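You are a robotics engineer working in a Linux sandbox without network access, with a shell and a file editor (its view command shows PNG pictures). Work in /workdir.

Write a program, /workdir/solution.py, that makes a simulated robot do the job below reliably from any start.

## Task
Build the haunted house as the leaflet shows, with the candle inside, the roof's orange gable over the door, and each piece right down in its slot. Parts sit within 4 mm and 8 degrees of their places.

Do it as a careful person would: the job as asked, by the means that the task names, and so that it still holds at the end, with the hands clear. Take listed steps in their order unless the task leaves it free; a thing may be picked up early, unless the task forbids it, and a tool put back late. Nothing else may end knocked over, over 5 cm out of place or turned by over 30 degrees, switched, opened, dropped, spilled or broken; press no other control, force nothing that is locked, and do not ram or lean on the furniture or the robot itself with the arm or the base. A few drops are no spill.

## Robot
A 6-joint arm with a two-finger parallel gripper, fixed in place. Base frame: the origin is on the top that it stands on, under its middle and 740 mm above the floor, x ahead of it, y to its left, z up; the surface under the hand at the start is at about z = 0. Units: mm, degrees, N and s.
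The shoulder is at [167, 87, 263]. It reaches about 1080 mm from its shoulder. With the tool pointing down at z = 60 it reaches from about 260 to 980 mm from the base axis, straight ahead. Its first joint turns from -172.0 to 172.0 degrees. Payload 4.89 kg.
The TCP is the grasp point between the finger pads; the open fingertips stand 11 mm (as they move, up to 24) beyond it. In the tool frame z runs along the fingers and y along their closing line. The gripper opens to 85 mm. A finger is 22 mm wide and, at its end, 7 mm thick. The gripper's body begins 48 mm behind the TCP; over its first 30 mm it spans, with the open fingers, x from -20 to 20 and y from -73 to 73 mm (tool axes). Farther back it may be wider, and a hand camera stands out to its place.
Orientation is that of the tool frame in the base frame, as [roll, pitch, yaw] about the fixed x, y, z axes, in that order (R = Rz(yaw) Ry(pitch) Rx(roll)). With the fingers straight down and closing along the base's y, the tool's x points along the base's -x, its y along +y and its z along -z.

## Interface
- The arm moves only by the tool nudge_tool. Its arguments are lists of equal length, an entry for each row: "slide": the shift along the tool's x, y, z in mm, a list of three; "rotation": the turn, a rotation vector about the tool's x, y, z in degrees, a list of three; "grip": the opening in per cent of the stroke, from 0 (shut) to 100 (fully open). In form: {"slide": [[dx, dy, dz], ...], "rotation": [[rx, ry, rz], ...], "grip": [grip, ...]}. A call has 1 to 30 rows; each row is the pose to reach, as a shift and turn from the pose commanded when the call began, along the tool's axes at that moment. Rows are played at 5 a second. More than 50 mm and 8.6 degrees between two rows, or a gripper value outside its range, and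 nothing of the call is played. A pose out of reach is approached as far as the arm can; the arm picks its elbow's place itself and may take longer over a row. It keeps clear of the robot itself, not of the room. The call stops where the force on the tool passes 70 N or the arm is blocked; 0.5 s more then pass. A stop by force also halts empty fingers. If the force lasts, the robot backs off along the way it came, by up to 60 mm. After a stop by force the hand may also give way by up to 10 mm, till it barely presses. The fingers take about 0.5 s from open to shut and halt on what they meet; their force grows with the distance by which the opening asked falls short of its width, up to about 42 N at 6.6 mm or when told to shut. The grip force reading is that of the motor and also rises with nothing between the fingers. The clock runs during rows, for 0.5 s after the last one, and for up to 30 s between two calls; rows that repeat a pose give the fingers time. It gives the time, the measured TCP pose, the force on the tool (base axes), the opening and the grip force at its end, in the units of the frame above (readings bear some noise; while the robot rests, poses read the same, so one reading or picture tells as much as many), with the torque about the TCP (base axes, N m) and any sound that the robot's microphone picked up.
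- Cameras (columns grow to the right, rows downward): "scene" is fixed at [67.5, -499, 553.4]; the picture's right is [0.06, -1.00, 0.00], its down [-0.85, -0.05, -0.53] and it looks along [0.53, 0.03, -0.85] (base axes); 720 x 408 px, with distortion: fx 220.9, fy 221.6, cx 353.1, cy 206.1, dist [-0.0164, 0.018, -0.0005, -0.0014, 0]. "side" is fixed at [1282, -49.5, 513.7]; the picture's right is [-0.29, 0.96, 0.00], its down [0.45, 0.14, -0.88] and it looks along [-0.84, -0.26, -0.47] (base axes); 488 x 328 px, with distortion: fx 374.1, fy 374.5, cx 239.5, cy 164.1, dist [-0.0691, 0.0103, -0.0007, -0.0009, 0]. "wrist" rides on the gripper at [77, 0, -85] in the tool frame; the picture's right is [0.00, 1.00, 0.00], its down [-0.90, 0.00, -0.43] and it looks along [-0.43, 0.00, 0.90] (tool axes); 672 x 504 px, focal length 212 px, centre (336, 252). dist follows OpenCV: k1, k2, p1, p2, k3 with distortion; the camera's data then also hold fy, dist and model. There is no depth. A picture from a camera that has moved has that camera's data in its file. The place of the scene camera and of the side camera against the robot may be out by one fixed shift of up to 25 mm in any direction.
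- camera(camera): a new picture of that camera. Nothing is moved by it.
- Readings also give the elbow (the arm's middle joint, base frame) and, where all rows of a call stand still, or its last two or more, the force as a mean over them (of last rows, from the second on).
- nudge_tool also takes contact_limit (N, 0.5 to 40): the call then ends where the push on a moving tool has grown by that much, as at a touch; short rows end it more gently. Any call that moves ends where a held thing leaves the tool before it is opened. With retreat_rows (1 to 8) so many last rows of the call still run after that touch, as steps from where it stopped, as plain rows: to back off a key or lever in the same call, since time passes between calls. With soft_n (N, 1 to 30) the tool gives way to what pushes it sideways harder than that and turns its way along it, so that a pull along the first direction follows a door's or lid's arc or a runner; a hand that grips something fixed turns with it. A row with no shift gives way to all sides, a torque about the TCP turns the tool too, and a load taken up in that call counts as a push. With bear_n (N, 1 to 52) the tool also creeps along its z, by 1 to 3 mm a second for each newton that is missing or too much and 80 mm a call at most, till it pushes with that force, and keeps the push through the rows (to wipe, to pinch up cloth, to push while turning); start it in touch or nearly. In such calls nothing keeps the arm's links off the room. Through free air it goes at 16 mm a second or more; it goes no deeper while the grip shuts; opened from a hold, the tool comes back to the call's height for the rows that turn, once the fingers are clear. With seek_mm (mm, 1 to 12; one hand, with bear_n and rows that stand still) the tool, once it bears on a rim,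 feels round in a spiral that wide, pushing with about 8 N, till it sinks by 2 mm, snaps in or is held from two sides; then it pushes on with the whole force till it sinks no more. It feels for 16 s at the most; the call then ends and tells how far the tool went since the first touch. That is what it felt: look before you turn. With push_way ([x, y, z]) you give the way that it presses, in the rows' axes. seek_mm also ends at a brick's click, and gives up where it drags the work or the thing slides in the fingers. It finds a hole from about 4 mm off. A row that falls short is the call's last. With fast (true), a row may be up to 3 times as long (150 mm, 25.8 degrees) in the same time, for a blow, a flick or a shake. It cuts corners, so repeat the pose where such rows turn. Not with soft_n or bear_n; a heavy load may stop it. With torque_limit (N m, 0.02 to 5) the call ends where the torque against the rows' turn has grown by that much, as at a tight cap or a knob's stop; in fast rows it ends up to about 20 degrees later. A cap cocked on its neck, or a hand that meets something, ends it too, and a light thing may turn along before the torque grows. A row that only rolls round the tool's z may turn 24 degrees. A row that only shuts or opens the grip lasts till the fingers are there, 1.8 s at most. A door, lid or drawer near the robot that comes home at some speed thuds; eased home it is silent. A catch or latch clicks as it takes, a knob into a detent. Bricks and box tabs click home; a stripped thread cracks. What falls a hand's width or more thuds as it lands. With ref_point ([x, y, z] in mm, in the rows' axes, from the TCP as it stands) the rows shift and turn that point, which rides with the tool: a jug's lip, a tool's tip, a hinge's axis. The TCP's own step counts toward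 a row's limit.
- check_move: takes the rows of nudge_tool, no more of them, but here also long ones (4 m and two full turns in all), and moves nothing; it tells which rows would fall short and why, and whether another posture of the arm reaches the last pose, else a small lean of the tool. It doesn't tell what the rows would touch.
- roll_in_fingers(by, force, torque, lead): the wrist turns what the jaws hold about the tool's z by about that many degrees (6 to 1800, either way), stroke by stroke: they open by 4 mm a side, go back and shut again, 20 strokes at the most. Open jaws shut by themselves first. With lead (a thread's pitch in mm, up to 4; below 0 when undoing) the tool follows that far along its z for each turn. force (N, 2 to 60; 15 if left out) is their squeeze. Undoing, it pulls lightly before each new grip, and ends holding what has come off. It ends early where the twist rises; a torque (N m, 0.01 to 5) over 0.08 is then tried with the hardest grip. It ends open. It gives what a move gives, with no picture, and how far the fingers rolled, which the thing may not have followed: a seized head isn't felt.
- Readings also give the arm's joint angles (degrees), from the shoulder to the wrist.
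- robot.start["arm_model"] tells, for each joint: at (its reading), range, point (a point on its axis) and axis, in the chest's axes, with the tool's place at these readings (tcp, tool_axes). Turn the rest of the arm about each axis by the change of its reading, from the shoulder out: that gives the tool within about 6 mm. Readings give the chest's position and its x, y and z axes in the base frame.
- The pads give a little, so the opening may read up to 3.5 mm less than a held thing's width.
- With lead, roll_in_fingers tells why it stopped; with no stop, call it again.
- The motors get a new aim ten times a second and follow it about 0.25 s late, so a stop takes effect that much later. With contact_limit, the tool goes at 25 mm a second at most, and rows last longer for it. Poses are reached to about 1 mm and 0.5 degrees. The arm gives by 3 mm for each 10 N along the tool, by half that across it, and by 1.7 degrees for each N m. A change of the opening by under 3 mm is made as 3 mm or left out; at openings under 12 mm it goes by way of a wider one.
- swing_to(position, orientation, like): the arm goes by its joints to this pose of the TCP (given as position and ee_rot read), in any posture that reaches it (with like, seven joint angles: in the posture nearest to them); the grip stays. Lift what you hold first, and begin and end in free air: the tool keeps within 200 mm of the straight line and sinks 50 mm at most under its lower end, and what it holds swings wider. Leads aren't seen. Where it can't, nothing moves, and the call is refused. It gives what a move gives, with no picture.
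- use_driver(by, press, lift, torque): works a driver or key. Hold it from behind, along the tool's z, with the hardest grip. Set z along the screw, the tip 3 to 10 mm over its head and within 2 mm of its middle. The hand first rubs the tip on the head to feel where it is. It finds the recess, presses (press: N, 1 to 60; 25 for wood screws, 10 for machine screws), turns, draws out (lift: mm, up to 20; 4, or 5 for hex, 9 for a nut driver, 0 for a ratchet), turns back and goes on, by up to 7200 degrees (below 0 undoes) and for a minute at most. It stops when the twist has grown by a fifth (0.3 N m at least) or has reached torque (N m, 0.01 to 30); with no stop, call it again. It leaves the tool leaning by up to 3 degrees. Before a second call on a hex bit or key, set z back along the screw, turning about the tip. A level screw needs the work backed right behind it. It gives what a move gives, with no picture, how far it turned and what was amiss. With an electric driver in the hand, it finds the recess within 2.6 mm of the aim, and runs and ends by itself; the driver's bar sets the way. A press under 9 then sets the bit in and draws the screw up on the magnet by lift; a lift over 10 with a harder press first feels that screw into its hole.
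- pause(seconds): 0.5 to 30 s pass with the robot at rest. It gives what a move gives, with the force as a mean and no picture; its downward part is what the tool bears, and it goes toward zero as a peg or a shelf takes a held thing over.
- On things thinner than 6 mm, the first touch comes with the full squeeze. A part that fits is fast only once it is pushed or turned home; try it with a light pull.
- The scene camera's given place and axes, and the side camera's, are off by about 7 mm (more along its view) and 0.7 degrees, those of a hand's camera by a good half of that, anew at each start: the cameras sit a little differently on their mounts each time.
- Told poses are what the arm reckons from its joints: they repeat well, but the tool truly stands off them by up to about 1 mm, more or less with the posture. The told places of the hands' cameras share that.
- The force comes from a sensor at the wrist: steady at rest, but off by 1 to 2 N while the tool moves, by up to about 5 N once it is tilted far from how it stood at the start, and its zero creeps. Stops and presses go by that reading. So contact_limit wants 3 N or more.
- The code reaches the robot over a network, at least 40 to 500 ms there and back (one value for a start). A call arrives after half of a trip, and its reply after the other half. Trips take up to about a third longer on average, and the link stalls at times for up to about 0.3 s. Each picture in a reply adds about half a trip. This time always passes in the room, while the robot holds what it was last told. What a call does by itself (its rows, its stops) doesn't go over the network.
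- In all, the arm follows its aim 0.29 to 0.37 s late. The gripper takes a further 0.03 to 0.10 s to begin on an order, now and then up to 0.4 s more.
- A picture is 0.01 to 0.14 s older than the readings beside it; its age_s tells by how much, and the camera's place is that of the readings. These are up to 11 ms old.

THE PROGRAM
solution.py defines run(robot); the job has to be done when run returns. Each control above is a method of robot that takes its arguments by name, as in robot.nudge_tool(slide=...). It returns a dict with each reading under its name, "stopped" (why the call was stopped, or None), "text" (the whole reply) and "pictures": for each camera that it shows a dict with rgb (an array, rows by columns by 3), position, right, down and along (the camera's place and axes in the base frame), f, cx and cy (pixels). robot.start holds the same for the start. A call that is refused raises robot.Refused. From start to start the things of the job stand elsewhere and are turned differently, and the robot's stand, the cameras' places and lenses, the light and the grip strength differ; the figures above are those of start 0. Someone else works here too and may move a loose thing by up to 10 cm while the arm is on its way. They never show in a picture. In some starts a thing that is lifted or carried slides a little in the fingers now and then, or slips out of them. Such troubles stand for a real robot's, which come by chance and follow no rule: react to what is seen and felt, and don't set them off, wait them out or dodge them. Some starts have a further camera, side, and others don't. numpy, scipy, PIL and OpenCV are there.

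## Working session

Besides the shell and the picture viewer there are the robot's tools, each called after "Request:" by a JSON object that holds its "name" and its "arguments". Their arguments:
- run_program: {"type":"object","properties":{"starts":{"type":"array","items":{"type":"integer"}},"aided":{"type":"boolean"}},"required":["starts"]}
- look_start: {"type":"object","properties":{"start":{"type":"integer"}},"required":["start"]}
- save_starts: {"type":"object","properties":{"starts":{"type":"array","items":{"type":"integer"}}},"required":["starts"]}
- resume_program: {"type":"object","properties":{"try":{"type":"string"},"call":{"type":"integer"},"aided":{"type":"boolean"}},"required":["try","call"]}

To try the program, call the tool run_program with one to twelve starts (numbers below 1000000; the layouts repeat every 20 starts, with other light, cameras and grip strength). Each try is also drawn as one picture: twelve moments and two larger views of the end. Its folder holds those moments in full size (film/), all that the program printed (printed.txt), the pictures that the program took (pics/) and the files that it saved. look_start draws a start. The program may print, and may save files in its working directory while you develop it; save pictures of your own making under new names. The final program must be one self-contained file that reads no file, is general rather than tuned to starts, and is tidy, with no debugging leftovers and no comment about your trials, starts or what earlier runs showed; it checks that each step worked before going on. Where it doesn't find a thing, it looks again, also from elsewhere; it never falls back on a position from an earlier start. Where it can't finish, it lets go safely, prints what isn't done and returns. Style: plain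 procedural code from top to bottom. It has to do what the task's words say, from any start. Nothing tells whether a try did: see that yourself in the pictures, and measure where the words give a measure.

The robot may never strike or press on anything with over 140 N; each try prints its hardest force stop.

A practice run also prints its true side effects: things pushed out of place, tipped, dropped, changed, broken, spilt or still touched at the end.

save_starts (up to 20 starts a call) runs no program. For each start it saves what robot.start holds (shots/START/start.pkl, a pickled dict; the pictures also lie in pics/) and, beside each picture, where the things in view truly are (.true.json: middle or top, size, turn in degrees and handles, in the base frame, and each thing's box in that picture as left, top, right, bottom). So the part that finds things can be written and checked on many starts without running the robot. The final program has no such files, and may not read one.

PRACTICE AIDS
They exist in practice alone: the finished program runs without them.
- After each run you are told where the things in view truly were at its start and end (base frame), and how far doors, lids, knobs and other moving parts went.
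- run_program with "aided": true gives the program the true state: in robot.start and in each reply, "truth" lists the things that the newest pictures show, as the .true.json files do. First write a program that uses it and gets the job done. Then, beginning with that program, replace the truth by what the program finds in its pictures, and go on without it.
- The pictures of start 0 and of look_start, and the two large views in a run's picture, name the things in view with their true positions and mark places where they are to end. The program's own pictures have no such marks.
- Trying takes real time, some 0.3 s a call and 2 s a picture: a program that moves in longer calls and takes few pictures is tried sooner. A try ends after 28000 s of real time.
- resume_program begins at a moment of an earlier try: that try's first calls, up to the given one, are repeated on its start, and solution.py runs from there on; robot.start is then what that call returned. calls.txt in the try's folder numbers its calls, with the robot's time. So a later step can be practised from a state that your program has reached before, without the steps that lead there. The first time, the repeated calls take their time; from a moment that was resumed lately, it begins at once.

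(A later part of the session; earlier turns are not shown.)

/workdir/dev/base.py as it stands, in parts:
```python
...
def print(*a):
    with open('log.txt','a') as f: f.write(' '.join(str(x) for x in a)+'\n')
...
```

```bash
cd /workdir; cat src/f_build.py src/z_dev.py
```

```text
# ---------------------------------------------------------------- planning a move

SPREAD = 13         # how much wider than a piece the fingers open
STANDOFF = 75       # how far along its axis the hand comes in and draws back


def free_spot(cell, piece):
    """The place on the table in front of the board that is farthest from other things and from the arm's foot."""
    def space(spot):
        point, others = spot[None, :3, 3] + [0, 0, 20], surroundings(cell, piece, cell.board, cell.plinth)
        return min(150, norm((point[0] - cell.arm.shoulder)[:2]) - 150, *(distance_to(item, point)[0] for item in others))

    return max((cell.board.pose @ shift(x, -230) for x in (-20, -120, -220, 60)), key=space)


def places_for(cell, piece):
    """Where a piece can be set down: in its seat, in an empty holder, or on the table."""
    others, places = surroundings(cell, piece, cell.board), []
    for bearer, slot in slots_for(cell, piece):
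        pose = bearer.pose @ slot
        if bearer is piece.base:
            places.append(SimpleNamespace(on=(bearer, slot), pose=pose, cost=20 * piece.flat * len(places)))
        elif all(clearance(placed(piece, shift(z=z) @ pose), others, 4) >= 4 for z in (0, 40)):
            places.append(SimpleNamespace(on=(bearer, slot), pose=pose, cost=150))
    spot = free_spot(cell, piece)
    return places + [SimpleNamespace(on=None, pose=spot @ turn(z=z) @ rest,
                                     cost=380 if piece.flat and abs(rest[2, 1]) < 0.5 else 220)
                     for z in range(0, 360, 45) for rest in piece.rests]


def awkwardness(cell, pose, grip):
    """A cost for leaning the hand, for a sloping jaw line and for winding the wrist."""
    tool = pose @ grip.pose
    if not within_range(cell, tool):
        return np.inf
    lean = 180 - slant(tool)
    return grip.cost / 2 + lean + lean ** 2 / 80 + 60 * abs(tool[2, 1]) + 0.15 * abs(posture(cell, tool).last)


def way_out(cell, piece, tool):
    """The direction that frees a piece: straight up or, from under something, back along the hand."""
    up, back, others = np.array([0, 0, 1.0]), -tool[:3, 2], surroundings(cell, piece)
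    if piece.on is not None:
        return up
    least = min(clearance(piece, others, 3), 0) - 1.5
    for way in (up, back, back * [1, 1, 0.25] / norm(back * [1, 1, 0.25])):
        if all(clearance(placed(piece, shift(*way * length) @ piece.pose), others, 3) > least for length in (10, 25, 45, 70)):
            return way
    return None


def grip_room(cell, piece, pose, grip):
    """The least gap round the hand as it comes in, shuts on a piece at this pose, and lifts it."""
    tool, others = shift(z=grip.sink) @ pose @ grip.pose, surroundings(cell, piece)
    shut, wide = hand(round(grip.width)), hand(round(min(grip.width + SPREAD, 85)))
    way = way_out(cell, piece, tool) if pose is piece.pose else np.array([0, 0, 1.0])
    if way is None or (grip.sink and pose is piece.pose and abs(pose[2, 1]) < 0.5):
        return 0.0
    least = arm_room(cell, tool) / 2
    hands = [placed(shut, shift(*way * rise) @ tool) for rise in (0, 20, 50)]
    hands += [placed(wide, shift(z=rise) @ tool @ shift(z=-back))
              for back, rise in ((0, 0), (10, 0), (25, 0), (45, 0), (STANDOFF, 0), (STANDOFF, 40))]
    for body in hands:
        if least > 0:
            least = min(least, clearance(body, others, 8))
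    for back in (0, 15, 35):
        if least > 0:
            body = placed(wide, shift(z=500) @ grip.pose @ shift(z=-back))
            least = min(least, clearance(body, [placed(piece, shift(z=500))], 8) + 2)
    return least


def tightness(cell, piece, pose, grip):
    """A cost for a tight fit round the hand; infinite if it has no room."""
    gap = grip_room(cell, piece, pose, grip)
    return np.inf if gap < 1.2 else 15 * max(5.5 - gap, 0) ** 2


def remoteness(cell, piece, pose, grip):
    """No cost if the arm can bring the hand to this grip and away again, else an infinite one."""
    tool = pose @ grip.pose
    back = tool @ shift(z=-STANDOFF)
    stops = [at_height(back, max(250, back[2, 3])), back, shift(z=-4) @ tool, shift(z=60) @ tool]
    return 0 if reachable(cell, stops) or reachable(cell, [cell.rest, *stops]) else np.inf


def cheapest_moves(costs, places, goals):
    """The cheapest chain of (place, grip, next place) from the last place to one of the first `goals`."""
    value = np.array([0 if i < goals else np.inf for i in range(len(places))])
    extra = np.array([place.cost for place in places])
    for _ in range(4):
        onward = costs + (value + extra)[:, None]
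        value = np.minimum(value, (costs + onward.min(axis=0)).min(axis=1))
    onward, here, moves = costs + (value + extra)[:, None], len(places) - 1, []
    while here >= goals and np.isfinite(value[here]):
        grip = (costs[here] + onward.min(axis=0)).argmin()
        moves.append((here, grip, onward[:, grip].argmin()))
        here = moves[-1][2]
    return moves


def next_move(cell, piece):
    """The grip to take, and where to set the piece down, on the best way to its seat; None for anywhere."""
    places = places_for(cell, piece) + [SimpleNamespace(on=piece.on, pose=piece.pose, cost=1000)]
    costs = np.array([[awkwardness(cell, place.pose, grip) for grip in piece.grips] for place in places])
    costs[np.ix_([place.on is not None for place in places], [not grip.exact for grip in piece.grips])] = np.inf
    np.add.at(costs[-1], piece.failed, 80)
    tested = set()
    while True:
        moves = cheapest_moves(costs, places, len(piece.alike)) or [(len(places) - 1, costs[-1].argmin(), None)]
        _, grip, target = moves[0]
        if costs[-1, grip] == np.inf:
            raise Setback(f"no grip reaches the {piece.name}")
        # The slow tests are only made for the best plan so far, which may then give way to another.
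        untested = [(test, place, way) for test in (tightness, remoteness) for start, way, end in moves
                    for place in (start, end) if place is not None and (test, place, way) not in tested]
        if not untested:
            log("  plan", piece.name, "tested", len(tested), sum(t[0] is remoteness for t in tested), [(int(a), int(g), int(b), "seat" if b < len(piece.alike) else "holder" if places[b].on else "table", "w%d" % piece.grips[g].width, "lean %.0f %.0f" % tuple(180 - slant(places[i].pose @ piece.grips[g].pose) for i in (a, b)), "room %.1f %.1f" % tuple(grip_room(cell, piece, places[i].pose, piece.grips[g]) for i in (a, b))) if b is not None else ("LAY", int(g), "w%d" % piece.grips[g].width) for a, g, b in moves])  #dev
            return grip, None if target is None else places[target]
        test, place, way = untested[0]
        tested.add(untested[0])
        costs[place, way] += test(cell, piece, places[place].pose, piece.grips[way])


# ---------------------------------------------------------------- handling the pieces

def held_edges(cell, view):
    """Points on the held piece's edges just where this picture shows them, in the tool's frame."""
    pose = view.gripper.pose @ cell.hold
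    points, pixels, normals = seen_edges(cell.held, pose, view, [view.gripper])
    offsets, strength = nearest_edges(view, pixels, normals, 5)
    local = moved(inv(view.pose) @ pose, points)
    local[:, :2] += normals * offsets[:, None] * local[:, 2:] / view.focal
    return moved(inv(view.gripper.pose) @ view.pose, local)[strength > 0], normals[strength > 0]


def slide_in_fingers(view, points, normals):
    """The shift and turn between the pads that bring these edges onto the picture; downward is likeliest."""
    tool = view.gripper.pose
    shifts = np.array([[x, 0.0, z] for x in range(-30, 31) for z in range(-10, 41)])
    fall = np.maximum(-shifts @ tool[2, :3], 0)
    doubt = 0.003 * fall + 0.015 * norm(shifts + np.outer(fall, tool[2, :3]), axis=1)
    # Edges along and across the picture count alike, however few there are of one kind.
    crosswise = abs(normals[:, 1]) > 0.7
    weights = 0.5 / np.where(crosswise, crosswise.sum(), (~crosswise).sum())
    maps, layers, results = edge_maps(view), direction_layers(*normals.T), []
    for angle in range(-30, 31, 2):
        local = moved(inv(view.pose) @ tool, moved(turn(y=angle), points) + shifts[:, None])
        scores = maps[(layers, *nearest_pixels(view, *local.transpose(2, 0, 1)))] @ weights
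        scores = scores - doubt - 0.008 * abs(angle)
        results.append((scores.max(), shift(*shifts[scores.argmax()]) @ turn(y=angle)))
    return max(results, key=lambda result: result[0])[1]


def measure_hold(cell, view):
    """Sees whether the held piece has slid in the fingers; a sheet held by its faces shows too little for that."""
    hold, points, normals = cell.as_gripped
    if len(points) > 5 and cell.width > THICK + 3:
        slid = slide_in_fingers(view, points, normals) @ hold
        log("  slide", show(slid @ inv(hold)), len(points))  #dev
        distance, angle = apart(cell.held, hold, slid)
        cell.hold = slid if distance > 2.2 or angle > 3 else hold


def pick_up(cell, piece, grip):
    tool = piece.pose @ grip.pose
    way = way_out(cell, piece, tool)
    travel(cell, tool @ shift(z=-STANDOFF), grip.width + SPREAD)
    if piece.on is None:
        pose, fit = refine(piece, piece.pose, [take_view(cell)], surroundings(cell, piece), NUDGED)
        log("  hover", piece.name, round(fit, 2), show(inv(piece.pose) @ pose))  #dev
        if fit < 0.3 or apart(piece, pose, piece.pose)[0] > 3:
            raise Setback(f"the {piece.name} is no longer where it was")
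    if not play(cell, path(cell, [tool], 5), touch=6) and norm((inv(tool) @ cell.measured)[:3, 3]) > 2:
        log("  met", brief(cell.reply), "off", show(inv(tool) @ cell.measured))  #dev
        raise Setback(f"the fingers met something near the {piece.name}")
    set_fingers(cell, grip.width - 12 if grip.width > 25 else 0)
    log("  shut", brief(cell.reply), "off", show(inv(tool) @ cell.measured))  #dev
    if not -3 < cell.width - grip.width < (2.5 if grip.width == THICK else 6):
        raise Setback(f"the fingers did not get the {piece.name}")
    miss = inv(cell.measured) @ tool
    cell.held, cell.hold = piece, shift(miss[0, 3], 0, miss[2, 3]) @ turn(y=rotation_vector(miss)[1]) @ inv(grip.pose)
    cell.as_gripped, piece.on = (cell.hold, *held_edges(cell, take_view(cell))), None
    log("  gripped", inhand(cell))  #dev
    fake_slide(cell, piece)  #dev
    go(cell, [shift(*way * (16 if way[2] == 1 else 70)) @ cell.tool], 5)


def lower(cell, tool, push):
    """Goes down by feel to a little below this pose; returns how far above it the tool has stayed."""
    play(cell, path(cell, [shift(z=-5 - push / 3) @ tool], 3), touch=push)
    log("  gap %.1f" % (cell.measured[2, 3] - tool[2, 3]), show(inv(tool) @ cell.measured), brief(cell.reply))  #dev
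    return cell.measured[2, 3] - tool[2, 3]


def feel_hold(cell, piece):
    """Touches the held piece down on the bare board, to feel how far it has slid down in the fingers."""
    spots = moved(cell.board.pose, np.array(list(product(range(-400, 401, 40), range(-110, 151, 40), [BOARD_TOP]))))
    for spot in spots[np.argsort(norm(spots - cell.tool[:3, 3], axis=1))]:
        tool = shift(*spot) @ grounded(piece, cell.tool @ cell.hold) @ inv(cell.hold)
        if room(cell, shift(z=20) @ tool, cell.width) >= 19 and reachable(cell, [shift(z=150) @ tool, tool]):
            travel(cell, shift(z=45) @ tool)
            cell.hold = inv(tool) @ shift(z=-lower(cell, tool, 4)) @ tool @ cell.hold
            cell.as_gripped = (cell.hold, *held_edges(cell, take_view(cell)))
            log("  felt", inhand(cell))  #dev
            return go(cell, [shift(z=45) @ cell.tool], 10)


def find_slot(cell, pose, radii):
    """Tries the held piece at this pose and on rings round it, till it sinks home."""
    rings = [(0, 0)] + [(radius, angle + 45 * odd) for radius in radii for odd in (0, 1) for angle in range(0, 360, 90)]
    for radius, angle in rings:
        tool = shift(*moved(turn(z=heading(pose) + angle), np.array([radius, 0, 0]))) @ pose @ inv(cell.hold)
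        go(cell, [at_height(tool, cell.tool[2, 3])], 10)
        if lower(cell, tool, 5) < 1.5 or lower(cell, tool, 14) < 4:
            return True
        go(cell, [shift(z=6) @ cell.tool], 10)
    return False


def let_go(cell, piece, on):
    piece.pose, piece.on, cell.held = cell.measured @ cell.hold, on, None
    follow(cell)
    set_fingers(cell, cell.width + SPREAD)
    go(cell, [cell.tool @ shift(z=-STANDOFF)], 15)


def put_down(cell, piece, place):
    """Carries the held piece to a place, lowers it by feel, and lets go once it is right down."""
    rise = next(z for z in range(25, 400, 5)
                if clearance(placed(piece, shift(z=z) @ place.pose), surroundings(cell), 12) >= 12) + 15
    inject(cell, piece, shift(z=rise) @ place.pose @ inv(cell.hold))  #dev
    for radii in ((), (1.8,), (2.6, 3.8)):
        if radii:
            feel_hold(cell, piece)
        travel(cell, shift(z=rise) @ place.pose @ inv(cell.hold))
        view = take_view(cell)
        log("  over seat", inhand(cell))  #dev
        measure_hold(cell, view)
        log("  measured", inhand(cell))  #dev
        if place.on is not None:
            if not update(cell, place.on[0], [view]) and place.on[0] is not cell.board:
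                raise Setback(f"the {place.on[0].name} is not where it was")
            place.pose = place.on[0].pose @ place.on[1]
        if find_slot(cell, place.pose, radii) if place.on else lower(cell, place.pose @ inv(cell.hold), 4) < 8:
            return let_go(cell, piece, place.on)
        go(cell, [shift(z=rise) @ place.pose @ inv(cell.hold)], 10)
    raise Setback(f"the {piece.name} would not go down into its place")


def lay_down(cell, piece):
    """Sets the held piece down on the free table, as near to a steady stance as the grip allows."""
    spot, body, ways = free_spot(cell, piece), hand(round(min(cell.width + SPREAD, 85))), []
    downs = np.array([rest[2, :3] for rest in piece.rests[:2 if piece.flat else None]])
    for yaw, lean, side in product(range(0, 360, 30), range(0, 61, 10), range(0, 360, 30)):
        attitude = turn(z=yaw + side) @ turn(y=lean) @ turn(z=-side) @ FLIP @ cell.hold
        tool = spot @ grounded(piece, attitude) @ inv(cell.hold)
        fall = max(-moved(tool, body.corners)[:, 2].min(), 0)
        tilt = np.degrees(np.arccos(np.clip((downs @ attitude[2, :3]).max(), -1, 1)))
        if within_range(cell, tool):
            ways.append((tilt + 2 * fall + 0.05 * abs(posture(cell, tool).last), shift(z=fall) @ tool))
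    for _, tool in sorted(ways, key=lambda way: way[0]):
        stops = [shift(z=200) @ tool, tool, tool @ shift(z=-STANDOFF)]
        if room(cell, shift(z=40) @ tool, cell.width + SPREAD) > 25 and reachable(cell, stops):
            travel(cell, shift(z=40) @ tool)
            lower(cell, shift(z=-20) @ tool, 4)
            return let_go(cell, piece, None)
    raise Setback(f"there is no place to set the {piece.name} down")


def set_aside(cell, piece):
    """Sets the held piece down in a holder or on the table."""
    grip = SimpleNamespace(width=cell.width, pose=inv(cell.hold), cost=0, sink=4)
    places = [place for place in places_for(cell, piece) if place.on is None or place.on[0] is cell.board]
    places.sort(key=lambda place: place.cost + awkwardness(cell, place.pose, grip))
    for place in places:
        if within_range(cell, place.pose @ grip.pose) and all(test(cell, piece, place.pose, grip) < np.inf
                                                              for test in (tightness, remoteness)):
            try:
                return put_down(cell, piece, place)
            except Setback:
                if cell.held is None:
                    raise
                break
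    lay_down(cell, piece)


def recover(cell):
    """After a setback: sets down what is still held, opens the fingers and draws the hand back."""
    if cell.held is not None:
        return set_aside(cell, cell.held)
    set_fingers(cell, max(cell.width + SPREAD, cell.opening))
    if room(cell, cell.tool, cell.width) < 15:
        play(cell, path(cell, [cell.tool @ shift(z=-STANDOFF)], 15))


def work_on(cell, piece):
    """Finds a piece; unless it is seen in its seat, moves it there or a stage nearer."""
    find(cell, piece)
    piece.done = piece.on is not None and piece.on[0] is piece.base
    if not piece.done:
        grip, place = next_move(cell, piece)
        piece.failed.append(grip)
        pick_up(cell, piece, piece.grips[grip])
        if place is None:
            lay_down(cell, piece)
        else:
            put_down(cell, piece, place)


def build(cell):
    """Works through the leaflet. The house is looked over after every setback and at the end."""
    inspected, troubled = False, False
    while not (inspected and all(piece.done for piece in cell.pieces)):
        piece = next((piece for piece in cell.pieces if not piece.done), None)
        try:
            if troubled:
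                recover(cell)
            if troubled or piece is None:
                inspect(cell)
                inspected, troubled = True, False
            else:
                log(piece.name.upper())  #dev
                inspected = False
                piece.tries += 1
                if piece.tries > 16:
                    raise Setback(f"the {piece.name} does not stay in its seat")
                work_on(cell, piece)
        except Setback as setback:
            print(f"Setback: {setback}.")
            log("SETBACK", setback)  #dev
            troubled, cell.patience = True, cell.patience - 1
            skip(cell, piece, setback)  #dev
            if cell.patience < 0:
                raise


def withdraw(cell):
    """Ends with the hand empty and clear of the work."""
    try:
        recover(cell)
        travel(cell, cell.rest)
    except Setback:
        if cell.held is not None:
            play(cell, path(cell, [at_height(cell.tool, 0)], 5), touch=4)
            cell.held = None
        set_fingers(cell, cell.width + SPREAD)
        play(cell, path(cell, [cell.tool @ shift(z=-STANDOFF)], 10), touch=10)


def run(robot):
    plinth = make_plinth()
    tool = tool_pose(robot.start)
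    cell = SimpleNamespace(robot=robot, arm=measure_arm(robot.start), tool=tool, measured=tool, rest=tool, patience=24,
                           opening=85, width=85, held=None, hold=None, as_gripped=None, mount=np.eye(4), tint=1,
                           camera=inv(tool) @ camera_pose(robot.start["pictures"]["wrist"]),
                           plinth=plinth, board=make_board(), leaflet=make_leaflet(), pieces=make_pieces(plinth))
    cell.things = [make_stand(), cell.board, cell.leaflet, plinth, *cell.pieces]
    for piece in cell.pieces:
        piece.on = (cell.board, piece.holders[0]) if piece.flat else None
        piece.done, piece.tries, piece.failed, piece.lost_at = False, 0, [], None
    try:
        survey(cell, find_board(cell, find_plinth(cell)))
        build(cell)
    except Setback as setback:
        print(f"Stopping, because {setback}.")
    withdraw(cell)
    take_view(cell); final(cell)  #dev
    left = [piece.name for piece in cell.pieces if not piece.done]
    print(f"Not done: {', '.join(left)}." if left else "The house is built.")


def log(*a):
    with open('log.txt', 'a') as f: f.write(' '.join(str(x) for x in a) + '\n')
def brief(r): return 'F=%s w=%.1f g=%.0f%s' % (r['wrist_force'], r['gripper_width'], r['grip_force'], ' STOP' if r['stopped'] else '')
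def show(T): return '(%.1f %.1f %.1f | %.1f %.1f %.1f)' % (*T[:3, 3], *rotation_vector(T))
NAMES = {'plinth': 'house plinth', 'board': 'house board', 'candle': 'flameless candle', 'roof': 'house roof', 'bat': 'wooden bat', 'trunk': 'tree trunk', 'crown': 'tree crown', 'ghost': 'wooden ghost',
         'left wall': 'side wall', 'right wall': 'side wall', 'left fence': 'picket fence', 'right fence': 'picket fence'}
def centre_of(item, pose): return moved(pose, np.array([0, 0, 26.0]) if item.name == 'candle' else item.middle)
def true_of(cell, item, pose):
    T = [t for t in cell.truth if t['name'] == NAMES.get(item.name, item.name)]
    return min(T, key=lambda t: norm(np.array(t['centre']) - centre_of(item, pose))) if T else None
def versus(cell, item):
    t = true_of(cell, item, item.pose)
    if t is None: return 'no truth'
    return 'err %s yaw %.1f tilt %.0f/%s' % ((centre_of(item, item.pose) - t['centre']).round(1), (heading(item.pose) - t['yaw'] + 180) % 360 - 180, slant(item.pose), t['tilt'])
def inhand(cell):
    p = cell.measured @ cell.hold; t = true_of(cell, cell.held, p)
    if t is None: return 'no truth'
    d = cell.measured[:3, :3].T @ (np.array(t['centre']) - centre_of(cell.held, p))
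    return '%s d=%s tilt %.0f/%s w=%.1f' % ('SLID' if norm(d) > 2 or abs(t['tilt'] - slant(p)) > 2.5 else 'ok', d.round(1), slant(p), t['tilt'], cell.width)
SLIDES = []
def fake_slide(cell, piece):
    if piece.name not in SLIDES: return
    SLIDES.remove(piece.name); held, cell.held = cell.held, None; d = np.random.default_rng().uniform(5, 14)
    o = cell.opening; set_fingers(cell, cell.width + 13); go(cell, [shift(z=d) @ cell.tool], 5); set_fingers(cell, o); cell.held = held; log('  FAKE slide %.1f' % d)
def logview(cell, reply):
    import json
    cell.count = getattr(cell, 'count', 0) + 1
    with open('views.jsonl', 'a') as f:
        f.write(json.dumps(dict(n=cell.count, width=cell.width, mount=cell.mount.tolist(), tint=(np.ones(3)*cell.tint).tolist(), tool=cell.measured.tolist(), held=cell.held.name if cell.held else None, hold=cell.hold.tolist() if cell.held else None,
                                poses={i.name: i.pose.tolist() for i in cell.things if i.pose is not None}, truth=cell.truth)) + '\n')
def skip(cell, piece, setback):
    if 'practice' in str(setback): cell.patience += 1; log('DROPPED', piece.name, 'from K', moved(inv(cell.plinth.pose), piece.lost_at).round())
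    elif piece is not None and ('not found' in str(setback) or 'no grip' in str(setback) or piece.tries > 7):
        log('SKIP', piece.name); cell.pieces.remove(piece); cell.patience += 2
        for p in list(cell.pieces):
            if p.base is piece or (piece.name.endswith('wall') and p.name in ('roof', 'bat', 'chimney', 'right wall', 'left wall')[:3 + 2 * (piece.name[0] in 'dw')]) or (piece.name, p.name) == ('trunk', 'crown'): cell.pieces.remove(p)
DROPS = []; LAYS = []
def inject(cell, piece, goal):
    if piece.name in LAYS:
        LAYS.remove(piece.name); lay_down(cell, piece); piece.lost_at = piece.pose[:3, 3]
        raise Setback(f'the {piece.name} was laid down (practice)')
    if piece.name not in DROPS: return
    DROPS.remove(piece.name); DROPS.append('-')
    stops = route(cell, goal, cell.width)
    if stops is None: return
    poses = path(cell, stops[:2]); k = np.random.default_rng().integers(1, len(poses) + 1)
    play(cell, poses[:k])
    cell.held = None; piece.pose, piece.lost_at, piece.on = None, moved(cell.measured @ cell.hold, piece.middle), None
    set_fingers(cell, cell.width + 13)
    raise Setback(f'the {piece.name} slipped out of the fingers (practice)')
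def final(cell):
    for p in cell.pieces: log('FINAL', p.name, versus(cell, p) if p.pose is not None else None)
```

```bash
cd /workdir; grep -n "RIGHT FENCE" runs/030_start144/log.txt; awk '/RIGHT FENCE/{f=1} f' runs/030_start144/log.txt | cut -c1-230 | head -120; ls runs/030_start144 runs/030_start144/film
```

```text
198:RIGHT FENCE
221:RIGHT FENCE
233:RIGHT FENCE
257:RIGHT FENCE
276:RIGHT FENCE
288:RIGHT FENCE
RIGHT FENCE
  confirm right fence fit 0.72 paint 0.36 board (0.1 0.0 0.6 | 0.5 0.3 -0.1) err [0.8 0.1 0.4] yaw -0.1 tilt 1/0
  plan right fence tested 45 2 [(20, 214, 1, 'seat', 'w60', 'lean 15 15', 'room 8.0 8.0')]
  shut F=[-2.3, -0.1, 0.3] w=59.9 g=22 off (0.3 -0.0 -0.4 | -0.1 0.2 0.2)
  gripped ok d=[ 0.  -0.2 -0.2] tilt 0/0 w=59.9
  over seat ok d=[ 0.1 -0.2 -0.2] tilt 0/0 w=59.9
  slide (0.0 0.0 -0.0 | -0.0 -2.0 -0.0) 219
  measured ok d=[ 0.1 -0.2 -0.2] tilt 0/0 w=59.9
   update plinth 0.91 (-0.4 0.1 0.0 | 0.0 0.0 0.0) err [ 1.3 -0.3  0. ] yaw -0.0 tilt 0/0
  gap 11.5 (-3.6 0.4 -11.0 | -0.1 0.2 -0.1) F=[0.1, 0.0, 2.3] w=59.9 g=22 STOP
  gap 10.6 (-2.8 0.1 -10.2 | -0.3 -0.1 -0.1) F=[0.4, 0.2, 1.3] w=59.9 g=21 STOP
  gap -2.1 (0.4 -0.2 2.1 | 0.1 0.1 0.2) F=[0.3, -0.1, 1.2] w=59.9 g=21 STOP
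  felt ok d=[0.1 0.2 0.2] tilt 0/1 w=59.9
  over seat ok d=[ 0.3 -0.6  0. ] tilt 0/1 w=59.9
  slide (-0.0 0.0 -0.0 | 0.0 0.0 0.0) 235
  measured ok d=[ 0.3 -0.6  0. ] tilt 0/1 w=59.9
   update plinth 0.93 (0.0 -0.2 0.0 | 0.0 0.0 -0.0) err [ 1.2 -0.1  0. ] yaw -0.0 tilt 0/0
  gap 11.0 (-3.3 0.7 -10.5 | 0.1 0.1 -0.1) F=[0.4, -0.3, 1.7] w=59.9 g=22 STOP
  gap 10.9 (-3.3 0.1 -10.4 | -0.2 -0.1 -0.1) F=[0.2, 0.2, 0.9] w=59.9 g=22 STOP
  gap 10.1 (-2.2 0.4 -9.9 | 0.3 -0.3 -0.2) F=[0.3, -0.2, 1.8] w=59.9 g=22 STOP
  gap 9.4 (-2.4 0.2 -9.1 | -0.1 0.0 -0.1) F=[0.2, -0.2, 1.0] w=59.9 g=22 STOP
  gap 8.2 (-1.7 0.4 -8.1 | 0.1 -0.1 0.4) F=[0.2, -0.1, 1.5] w=59.9 g=22 STOP
  gap -5.0 (0.4 0.4 5.0 | -0.1 -0.3 -0.0) F=[0.5, -0.3, 13.6] w=59.9 g=22
RIGHT FENCE
   update plinth 0.87 (0.2 0.1 0.0 | 0.0 0.0 -0.1) err [ 1.1 -0.2  0. ] yaw -0.1 tilt 0/0
  confirm right fence fit 0.75 paint 0.53 loose (3.3 4.0 2.3 | 88.5 7.0 7.4) err [ 0.8 -0.8 -0.4] yaw 0.1 tilt 89/90
  plan right fence tested 494 4 [(20, 444, 16, 'table', 'w29', 'lean 1 0', 'room 3.3 4.0'), (16, 664, 1, 'seat', 'w59', 'lean 57 33', 'room 4.0 6.8')]
  hover right fence 0.83 (0.1 0.0 -0.3 | 0.0 -0.0 -0.0)
  shut F=[0.0, 0.3, 0.6] w=30.0 g=22 off (0.7 0.1 -0.4 | -0.3 0.2 0.0)
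  gripped ok d=[ 0.9 -0.8  0.6] tilt 89/90 w=30.0
   SOUND ['heard: thud, thud']
  over seat SLID d=[0.6 0.4 2.8] tilt 90/99 w=30.0
  slide (-3.0 -0.0 1.0 | -0.0 6.0 0.0) 120
  measured SLID d=[ 1.2  0.4 -1.2] tilt 96/99 w=30.0
  gap -0.5 (-0.7 -0.2 0.5 | -0.0 1.0 -0.0) F=[-0.2, 0.4, 1.6] w=30.0 g=22 STOP
RIGHT FENCE
  confirm right fence fit 0.76 paint 0.53 loose (0.0 0.4 -0.5 | -1.0 -0.3 0.1) err [ 0.9 -0.1 -0.8] yaw -0.3 tilt 90/90
  plan right fence tested 51 2 [(20, 664, 1, 'seat', 'w59', 'lean 57 33', 'room 3.6 6.8')]
  hover right fence 0.78 (-0.0 0.0 -1.4 | -0.0 0.0 -0.0)
  shut F=[-1.3, -1.4, 1.1] w=59.9 g=22 off (0.2 -0.1 -0.2 | -0.1 -0.1 0.1)
  gripped ok d=[1.2 0.2 0.3] tilt 90/90 w=59.9
  over seat SLID d=[ 3.7 -0.5  4.6] tilt 0/1 w=59.9
  slide (2.0 -0.0 4.0 | 0.0 -0.0 0.0) 203
  measured ok d=[ 1.7 -0.5  0.6] tilt 0/1 w=59.9
   update plinth 0.92 (-0.2 0.2 0.0 | 0.0 0.0 -0.0) err [ 1.3 -0.3  0. ] yaw -0.1 tilt 0/0
  gap 12.9 (-7.5 0.7 -10.6 | -0.1 0.1 -0.0) F=[0.5, 0.0, 2.8] w=59.9 g=22 STOP
  gap 10.6 (-5.9 -0.7 -8.9 | -0.1 -0.0 -0.1) F=[0.0, -0.1, 1.8] w=60.5 g=21 STOP
  gap -1.8 (1.2 0.3 1.3 | 0.1 0.3 -0.1) F=[0.5, 0.3, 2.0] w=60.5 g=22 STOP
  felt SLID d=[ 0.  -0.3 -1.1] tilt 0/3 w=60.5
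  over seat SLID d=[ 0.6 -0.1 -1.3] tilt 0/3 w=60.5
  slide (-0.0 0.0 0.0 | 0.0 -0.0 0.0) 195
  measured SLID d=[ 0.6 -0.1 -1.3] tilt 0/3 w=60.5
   update plinth 0.92 (-0.1 0.2 0.0 | 0.0 0.0 0.1) err [ 1.4 -0.5  0. ] yaw -0.0 tilt 0/0
  gap 10.1 (-5.4 -0.3 -8.5 | -0.2 -0.2 0.1) F=[0.4, -0.3, 2.8] w=60.5 g=22 STOP
  gap 9.2 (-5.0 -0.1 -7.7 | 0.1 0.1 -0.1) F=[0.6, 0.0, 1.8] w=60.5 g=22 STOP
  gap 6.8 (-3.8 0.3 -5.6 | -0.0 -0.1 -0.0) F=[0.6, -0.8, 2.2] w=60.5 g=22 STOP
  gap 5.5 (-3.1 0.4 -4.5 | -0.1 -0.1 -0.1) F=[0.5, -0.3, 1.7] w=60.5 g=22 STOP
  gap 5.7 (-3.4 0.1 -4.5 | -0.0 -0.1 -0.0) F=[0.6, 0.1, 2.6] w=60.5 g=22 STOP
  gap 2.6 (-1.6 0.3 -2.0 | 0.0 -0.0 -0.1) F=[0.7, 0.2, 2.4] w=59.9 g=22 STOP
RIGHT FENCE
   update plinth 0.86 (0.1 -0.5 0.0 | 0.0 0.0 -0.0) err [ 1.3 -0.   0. ] yaw -0.1 tilt 0/0
  confirm right fence fit 0.77 paint 0.39 loose (-0.7 -6.7 6.7 | 0.2 82.0 -159.8) err [0.6 0.3 0.3] yaw -179.8 tilt 54/54
     short: [ 433. -216.  104.] row 5, 6 (row 5: the arm would meet the robot's body; short by 2.0 mm and 3.0 degrees; another posture of the arm reaches the last pose)
     short: [ 433. -216.  104.] row 10, 11 (row 10: the arm would meet the robot's body; short by 3.0 mm and 4.0 degrees; another posture of the arm reaches the last pose)
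     short: [ 433. -216.  109.] row 5, 6 (row 5: the arm would meet the robot's body; short by 2.0 mm and 3.0 degrees; another posture of the arm reaches the last pose)
     short: [ 433. -216.  109.] row 10, 11 (row 10: the arm would meet the robot's body; short by 3.0 mm and 4.0 degrees; another posture of the arm reaches the last pose)
     short: [ 631. -254.   98.] row 5, 6, 7, 8 (row 5: the arm would meet the robot's body; short by 9.0 mm and 5.0 degrees; another posture of the arm reaches the last pose)
     short: [ 631. -254.   98.] row 10, 11, 12, 13, 14 (row 10: the arm would meet the robot's body; short by 6.0 mm and 6.0 degrees; another posture of the arm reaches the last pose)
     short: [ 631. -254.  103.] row 5, 6, 7, 8 (row 5: the arm would meet the robot's body; short by 9.0 mm and 5.0 degrees; another posture of the arm reaches the last pose)
     short: [ 631. -254.  103.] row 10, 11, 12, 13, 14 (row 10: the arm would meet the robot's body; short by 6.0 mm and 6.0 degrees; another posture of the arm reaches the last pose)
  plan right fence tested 493 10 [(20, 621, 9, 'table', 'w59', 'lean 6 30', 'room 6.0 4.0'), (9, 677, 0, 'seat', 'w59', 'lean 57 33', 'room 4.0 6.8')]
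  hover right fence 0.88 (-0.1 0.0 0.0 | -0.0 0.0 0.0)
  shut F=[0.4, 0.0, 1.2] w=59.9 g=22 off (0.1 0.0 -0.5 | 0.1 0.2 -0.0)
  gripped ok d=[-0.2 -0.6  0.3] tilt 54/54 w=59.9
  over seat ok d=[-0.4  0.4  0. ] tilt 90/90 w=59.9
  slide (0.0 0.0 0.0 | 0.0 -0.0 0.0) 189
  measured ok d=[-0.4  0.4  0. ] tilt 90/90 w=59.9
  gap 0.3 (-0.0 0.2 -0.4 | 0.2 -0.2 0.1) F=[-1.0, -0.9, 1.3] w=59.9 g=22 STOP
RIGHT FENCE
  confirm right fence fit 0.80 paint 0.54 loose (-0.0 0.4 0.8 | -0.1 0.3 0.8) err [ 1.1  0.2 -0.6] yaw 179.7 tilt 90/90
  plan right fence tested 46 2 [(20, 697, 0, 'seat', 'w59', 'lean 45 45', 'room 3.5 8.0')]
  hover right fence 0.79 (0.0 -0.0 -1.2 | -0.0 -0.0 -0.0)
  shut F=[-1.1, -0.7, 1.8] w=59.9 g=22 off (0.3 -0.3 -0.3 | 0.2 0.1 -0.1)
  gripped ok d=[1.2 0.2 0.4] tilt 90/90 w=59.9
  over seat ok d=[ 1.1 -0.3  0.1] tilt 0/0 w=59.9
  slide (-1.0 0.0 1.0 | -0.0 0.0 0.0) 181
  measured ok d=[ 1.1 -0.3  0.1] tilt 0/0 w=59.9
   update plinth 0.88 (-0.1 0.4 0.0 | 0.0 0.0 -0.1) err [ 1.4 -0.5  0. ] yaw -0.2 tilt 0/0
  gap 11.3 (-7.9 -0.9 -8.0 | -0.0 -0.1 -0.0) F=[0.9, 0.2, 2.0] w=59.9 g=22 STOP
  gap 0.2 (-0.1 0.2 -0.1 | 0.2 0.2 -0.0) F=[1.1, 0.0, 2.5] w=59.9 g=22 STOP
RIGHT FENCE
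   update plinth 0.87 (-0.6 -0.2 0.0 | 0.0 0.0 -0.2) err [ 1.  -0.3  0. ] yaw -0.3 tilt 0/0
  confirm right fence fit 0.75 paint 0.45 plinth (0.3 0.0 0.0 | -0.1 0.1 -0.4) err [ 1.1 -0.3 -0.2] yaw -179.7 tilt 0/0
LEFT FENCE
  confirm left fence fit 0.69 paint 0.36 board (0.0 0.1 -0.1 | 0.1 0.3 0.0) err [ 0.8 -0.1 -0.3] yaw 0.0 tilt 0/0
  plan left fence tested 25 2 [(22, 215, 0, 'seat', 'w60', 'lean 15 15', 'room 8.0 8.0')]
  met F=[0.5, 0.6, 2.0] w=73.1 g=0 STOP off (-1.1 0.4 -55.6 | 0.2 -0.2 -0.0)
SETBACK the fingers met something near the left fence
   update plinth 0.83 (-0.1 -0.2 0.0 | 0.0 0.0 0.1) err [ 1.2 -0.1  0. ] yaw -0.3 tilt 0/0
  inspect roof 0.07 share 1.18 False err [-161.   -13.3   77.1] yaw 175.7 tilt 0/134
  inspect bat 0.12 share 1.26 False err [-265.8    2.7  161.4] yaw -179.3 tilt 0/180
  inspect chimney 0.13 share 1.14 False err [-347.1  -62.3  167.6] yaw -112.3 tilt 0/96
  inspect trunk 0.59 share 1.39 True err [ 1.  -0.7  0.3] yaw -0.3 tilt 0/0
  inspect crown 0.63 share 1.70 True err [-0.  -0.7 -0. ] yaw -0.3 tilt 0/0
  inspect gravestone 0.79 share 0.96 True err [1.5 0.4 0.3] yaw -0.3 tilt 0/0
  inspect ghost 0.69 share 1.00 True err [1.3 0.2 0.3] yaw -0.3 tilt 0/0
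  inspect right fence 0.57 share 1.19 True err [ 1.5 -0.  -0.2] yaw -179.3 tilt 0/0
ROOF
  confirm roof fit 0.69 paint 0.71 loose (-128.5 -21.0 2.0 | -156.4 0.8 66.4) err [ 0.2 -0.5  2.1] yaw -179.4 tilt 133/134
  confirm roof fit 0.68 paint 0.67 loose (1.5 -0.3 2.1 | -0.3 0.7 0.5) err [ 0.2 -1.1 -0.8] yaw 179.7 tilt 134/134
   gable 1.0 33.467426 26.759022 26.906174
     short: [432. -19. 160.] row 5, 6, 7 (row 5: the arm would meet the robot's body; short by 88.0 mm and 0.0 degrees; another posture of the arm reaches the last pose)
     short: [432. -19. 160.] row 6, 7, 8 (row 6: the arm would meet the robot's body; short by 88.0 mm and 0.0 degrees; another posture of the arm reaches the last pose)
  plan roof tested 391 6 [(41, 111, 13, 'table', 'w5', 'lean 52 30', 'room 8.0 8.0'), (13, 3, 0, 'seat', 'w18', 'lean 70 20', 'room 6.7 2.3')]
  hover roof 0.68 (-0.1 1.4 -0.2 | 0.0 0.0 0.0)
  shut F=[-0.4, 0.4, -2.3] w=4.8 g=20 off (0.3 0.0 0.1 | 0.1 0.0 -0.2)
  gripped ok d=[ 1.4 -0.3  0.3] tilt 134/134 w=4.8
  over seat ok d=[ 1.1 -0.3 -0.4] tilt 90/90 w=4.8
  measured ok d=[ 1.1 -0.3 -0.4] tilt 90/90 w=4.8
  gap 0.7 (-0.8 0.7 -0.3 | 0.1 -0.0 0.2) F=[1.9, 0.8, 2.0] w=4.8 g=20 STOP
runs/030_start144:
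calls.txt
film
film.png
log.txt
pics
printed.txt
solution.py
views.jsonl

runs/030_start144/film:
00_0s.png
01_47s.png
02_115s.png
03_184s.png
04_264s.png
05_413s.png
06_571s.png
07_829s.png
08_980s.png
09_1209s.png
10_1414s.png
11_1687s.png
```

```bash
cd /workdir; cat dev/load.py | head -60; grep -n "thud" runs/030_start144/calls.txt | cut -c1-300; wc -l runs/030_start144/calls.txt; sed -n 1,5p runs/030_start144/calls.txt | cut -c1-300; python - <<'E'
import json
for l in open('runs/030_start144/views.jsonl'):
    v=json.loads(l)
    r=[t for t in v['truth'] if t['name']=='house roof']
    if v['n']>85 and v['n']<125: print(v['n'], v['held'], [round(v['tool'][i][3]) for i in range(3)], [(t['centre'],t['tilt']) for t in r])
E
```

```text
import sys,glob,json,re,time,os
for f in sorted(glob.glob('/workdir/src/*.py')): exec(compile(open(f).read(),f,'exec'))
CAM=np.eye(4);CAM[:3,0]=0,1,0;CAM[:3,2]=-np.sin(np.radians(25.5)),0,np.cos(np.radians(25.5));CAM[:3,1]=np.cross(CAM[:3,2],CAM[:3,0]);CAM[:3,3]=77,0,-85
def loadview(f,mount=np.eye(4),w=85,tint=1):
    c=json.load(open(f.replace('.png','.json')));c['rgb']=cv2.imread(f)[:,:,::-1].copy()
    v=make_view(c,mount,tint,placed(jaws(round(w)),camera_pose(c)@inv(CAM)));v.raw=c['rgb'];v.name=f[-13:-10];return v
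def overlay(item,pose,v,size=440,others=(),zoom=1.15,col=(0,255,255),im=None):
    P,uv,n=seen_edges(item,pose,v,others)
    c=project(v,moved(pose,item.corners)).clip(-50,700);m=(c.min(0)+c.max(0))/2;s=size/(np.ptp(c,axis=0).max()*zoom+4)
    M=np.array([[-s,0,size/2+s*m[0]],[0,-s,size/2+s*m[1]]]);im=cv2.warpAffine(v.raw,M,(size,size),flags=cv2.INTER_CUBIC)
    im=np.clip(255*(im/230.)**0.7,0,255).astype('uint8');t=n[:,::-1]*[1,-1]*min(.7,4/s)
    for a,b in zip(uv-t,uv+t): cv2.line(im,tuple(((M@[*a,1])*16).astype(int)),tuple(((M@[*b,1])*16).astype(int)),col,1,cv2.LINE_AA,4)
    cv2.putText(im,v.name,(3,14),0,.5,(255,0,0));return im
def sheet(ims,cols,f='/workdir/pics/a.png'):
    ims=list(ims)
    while len(ims)%cols: ims.append(ims[0]*0)
    cv2.imwrite(f,np.vstack([np.hstack(ims[i:i+cols]) for i in range(0,len(ims),cols)])[:,:,::-1])
def pics(run): return sorted(glob.glob(f'/workdir/runs/{run}/pics/*wrist.png'),key=lambda f:int(f.split('/')[-1].split('_')[0]))
def runviews(run):
    run=glob.glob(f'/workdir/runs/{run}*')[0].split('/')[-1]
    J=[json.loads(l) for l in open(f'/workdir/runs/{run}/views.jsonl')];fs=pics(run)[1:];out=[]
    for j,f in zip(J,fs):
        out.append(SimpleNamespace(f=f,j=j,load=lambda f=f,j=j:loadview(f,np.array(J[-1]['mount']),j['width'],np.array(J[-1].get('tint',1),np.float32))))
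    return out
def newcell():
    pl=make_plinth();c=SimpleNamespace(plinth=pl,board=make_board(),leaflet=make_leaflet(),pieces=make_pieces(pl),held=None)
    c.things=[make_stand(),c.board,c.leaflet,pl,*c.pieces];c.by={t.name:t for t in c.things};return c
def setposes(c,j):
    for t in c.things[1:]: t.pose=np.array(j['poses'][t.name]) if t.name in j['poses'] else None
    c.truth=j['truth']
1052 runs/030_start144/calls.txt
1 2.5 s nudge_tool
2 2.7 s check_move
3 2.9 s check_move
4 6.3 s nudge_tool
5 6.5 s camera
86 None [138, -268, 178] [([480.0, -329.0, 130.0], 0)]
87 None [141, -258, 178] [([480.0, -329.0, 130.0], 0)]
88 ghost [140, -267, 57] [([480.0, -329.0, 130.0], 0)]
89 ghost [66, -437, 97] [([480.0, -329.0, 130.0], 0)]
90 None [90, -392, 171] [([480.0, -329.0, 130.0], 0)]
91 None [90, -476, 170] [([480.0, -329.0, 130.0], 0)]
92 ghost [71, -435, 68] [([480.0, -329.0, 130.0], 0)]
93 ghost [385, -271, 160] [([480.0, -329.0, 130.0], 0)]
94 None [380, -223, 176] [([480.0, -329.0, 130.0], 0)]
95 None [339, -246, 176] [([480.0, -329.0, 130.0], 0)]
96 None [626, -271, 171] [([480.0, -329.0, 130.0], 0)]
97 None [631, -269, 170] [([480.0, -329.0, 130.0], 0)]
98 right fence [631, -276, 48] [([480.0, -329.0, 130.0], 0)]
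99 right fence [433, -233, 94] [([480.0, -329.0, 130.0], 0)]
100 right fence [441, -192, 46] [([481.0, -329.0, 130.0], 0)]
101 right fence [434, -234, 92] [([481.0, -329.0, 130.0], 0)]
102 None [434, -189, 168] [([481.0, -329.0, 130.0], 0)]
103 None [392, -212, 168] [([481.0, -329.0, 130.0], 0)]
104 None [433, -216, 122] [([481.0, -329.0, 130.0], 0)]
105 right fence [434, -217, 48] [([481.0, -329.0, 130.0], 0)]
106 right fence [431, -74, 65] [([643.0, -316.0, 53.0], 134)]
107 None [459, -79, 140] [([643.0, -316.0, 53.0], 134)]
108 None [459, -69, 140] [([643.0, -316.0, 53.0], 134)]
109 None [534, -74, 60] [([643.0, -316.0, 53.0], 134)]
110 right fence [471, -74, 20] [([643.0, -316.0, 53.0], 134)]
111 right fence [434, -219, 89] [([643.0, -316.0, 53.0], 134)]
112 right fence [441, -176, 45] [([643.0, -316.0, 53.0], 134)]
113 right fence [433, -218, 92] [([643.0, -316.0, 53.0], 134)]
114 None [434, -188, 169] [([643.0, -316.0, 53.0], 134)]
115 None [392, -213, 168] [([643.0, -316.0, 53.0], 134)]
116 None [432, -228, 125] [([643.0, -316.0, 53.0], 134)]
117 right fence [432, -235, 50] [([643.0, -316.0, 53.0], 134)]
118 right fence [451, -73, 62] [([643.0, -316.0, 53.0], 134)]
119 None [456, -74, 141] [([643.0, -316.0, 53.0], 134)]
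120 None [459, -69, 141] [([643.0, -316.0, 53.0], 134)]
121 None [526, -76, 74] [([643.0, -316.0, 53.0], 134)]
122 right fence [473, -74, 22] [([643.0, -316.0, 53.0], 134)]
123 right fence [433, -216, 90] [([643.0, -316.0, 53.0], 134)]
124 None [433, -189, 169] [([643.0, -316.0, 53.0], 134)]
```

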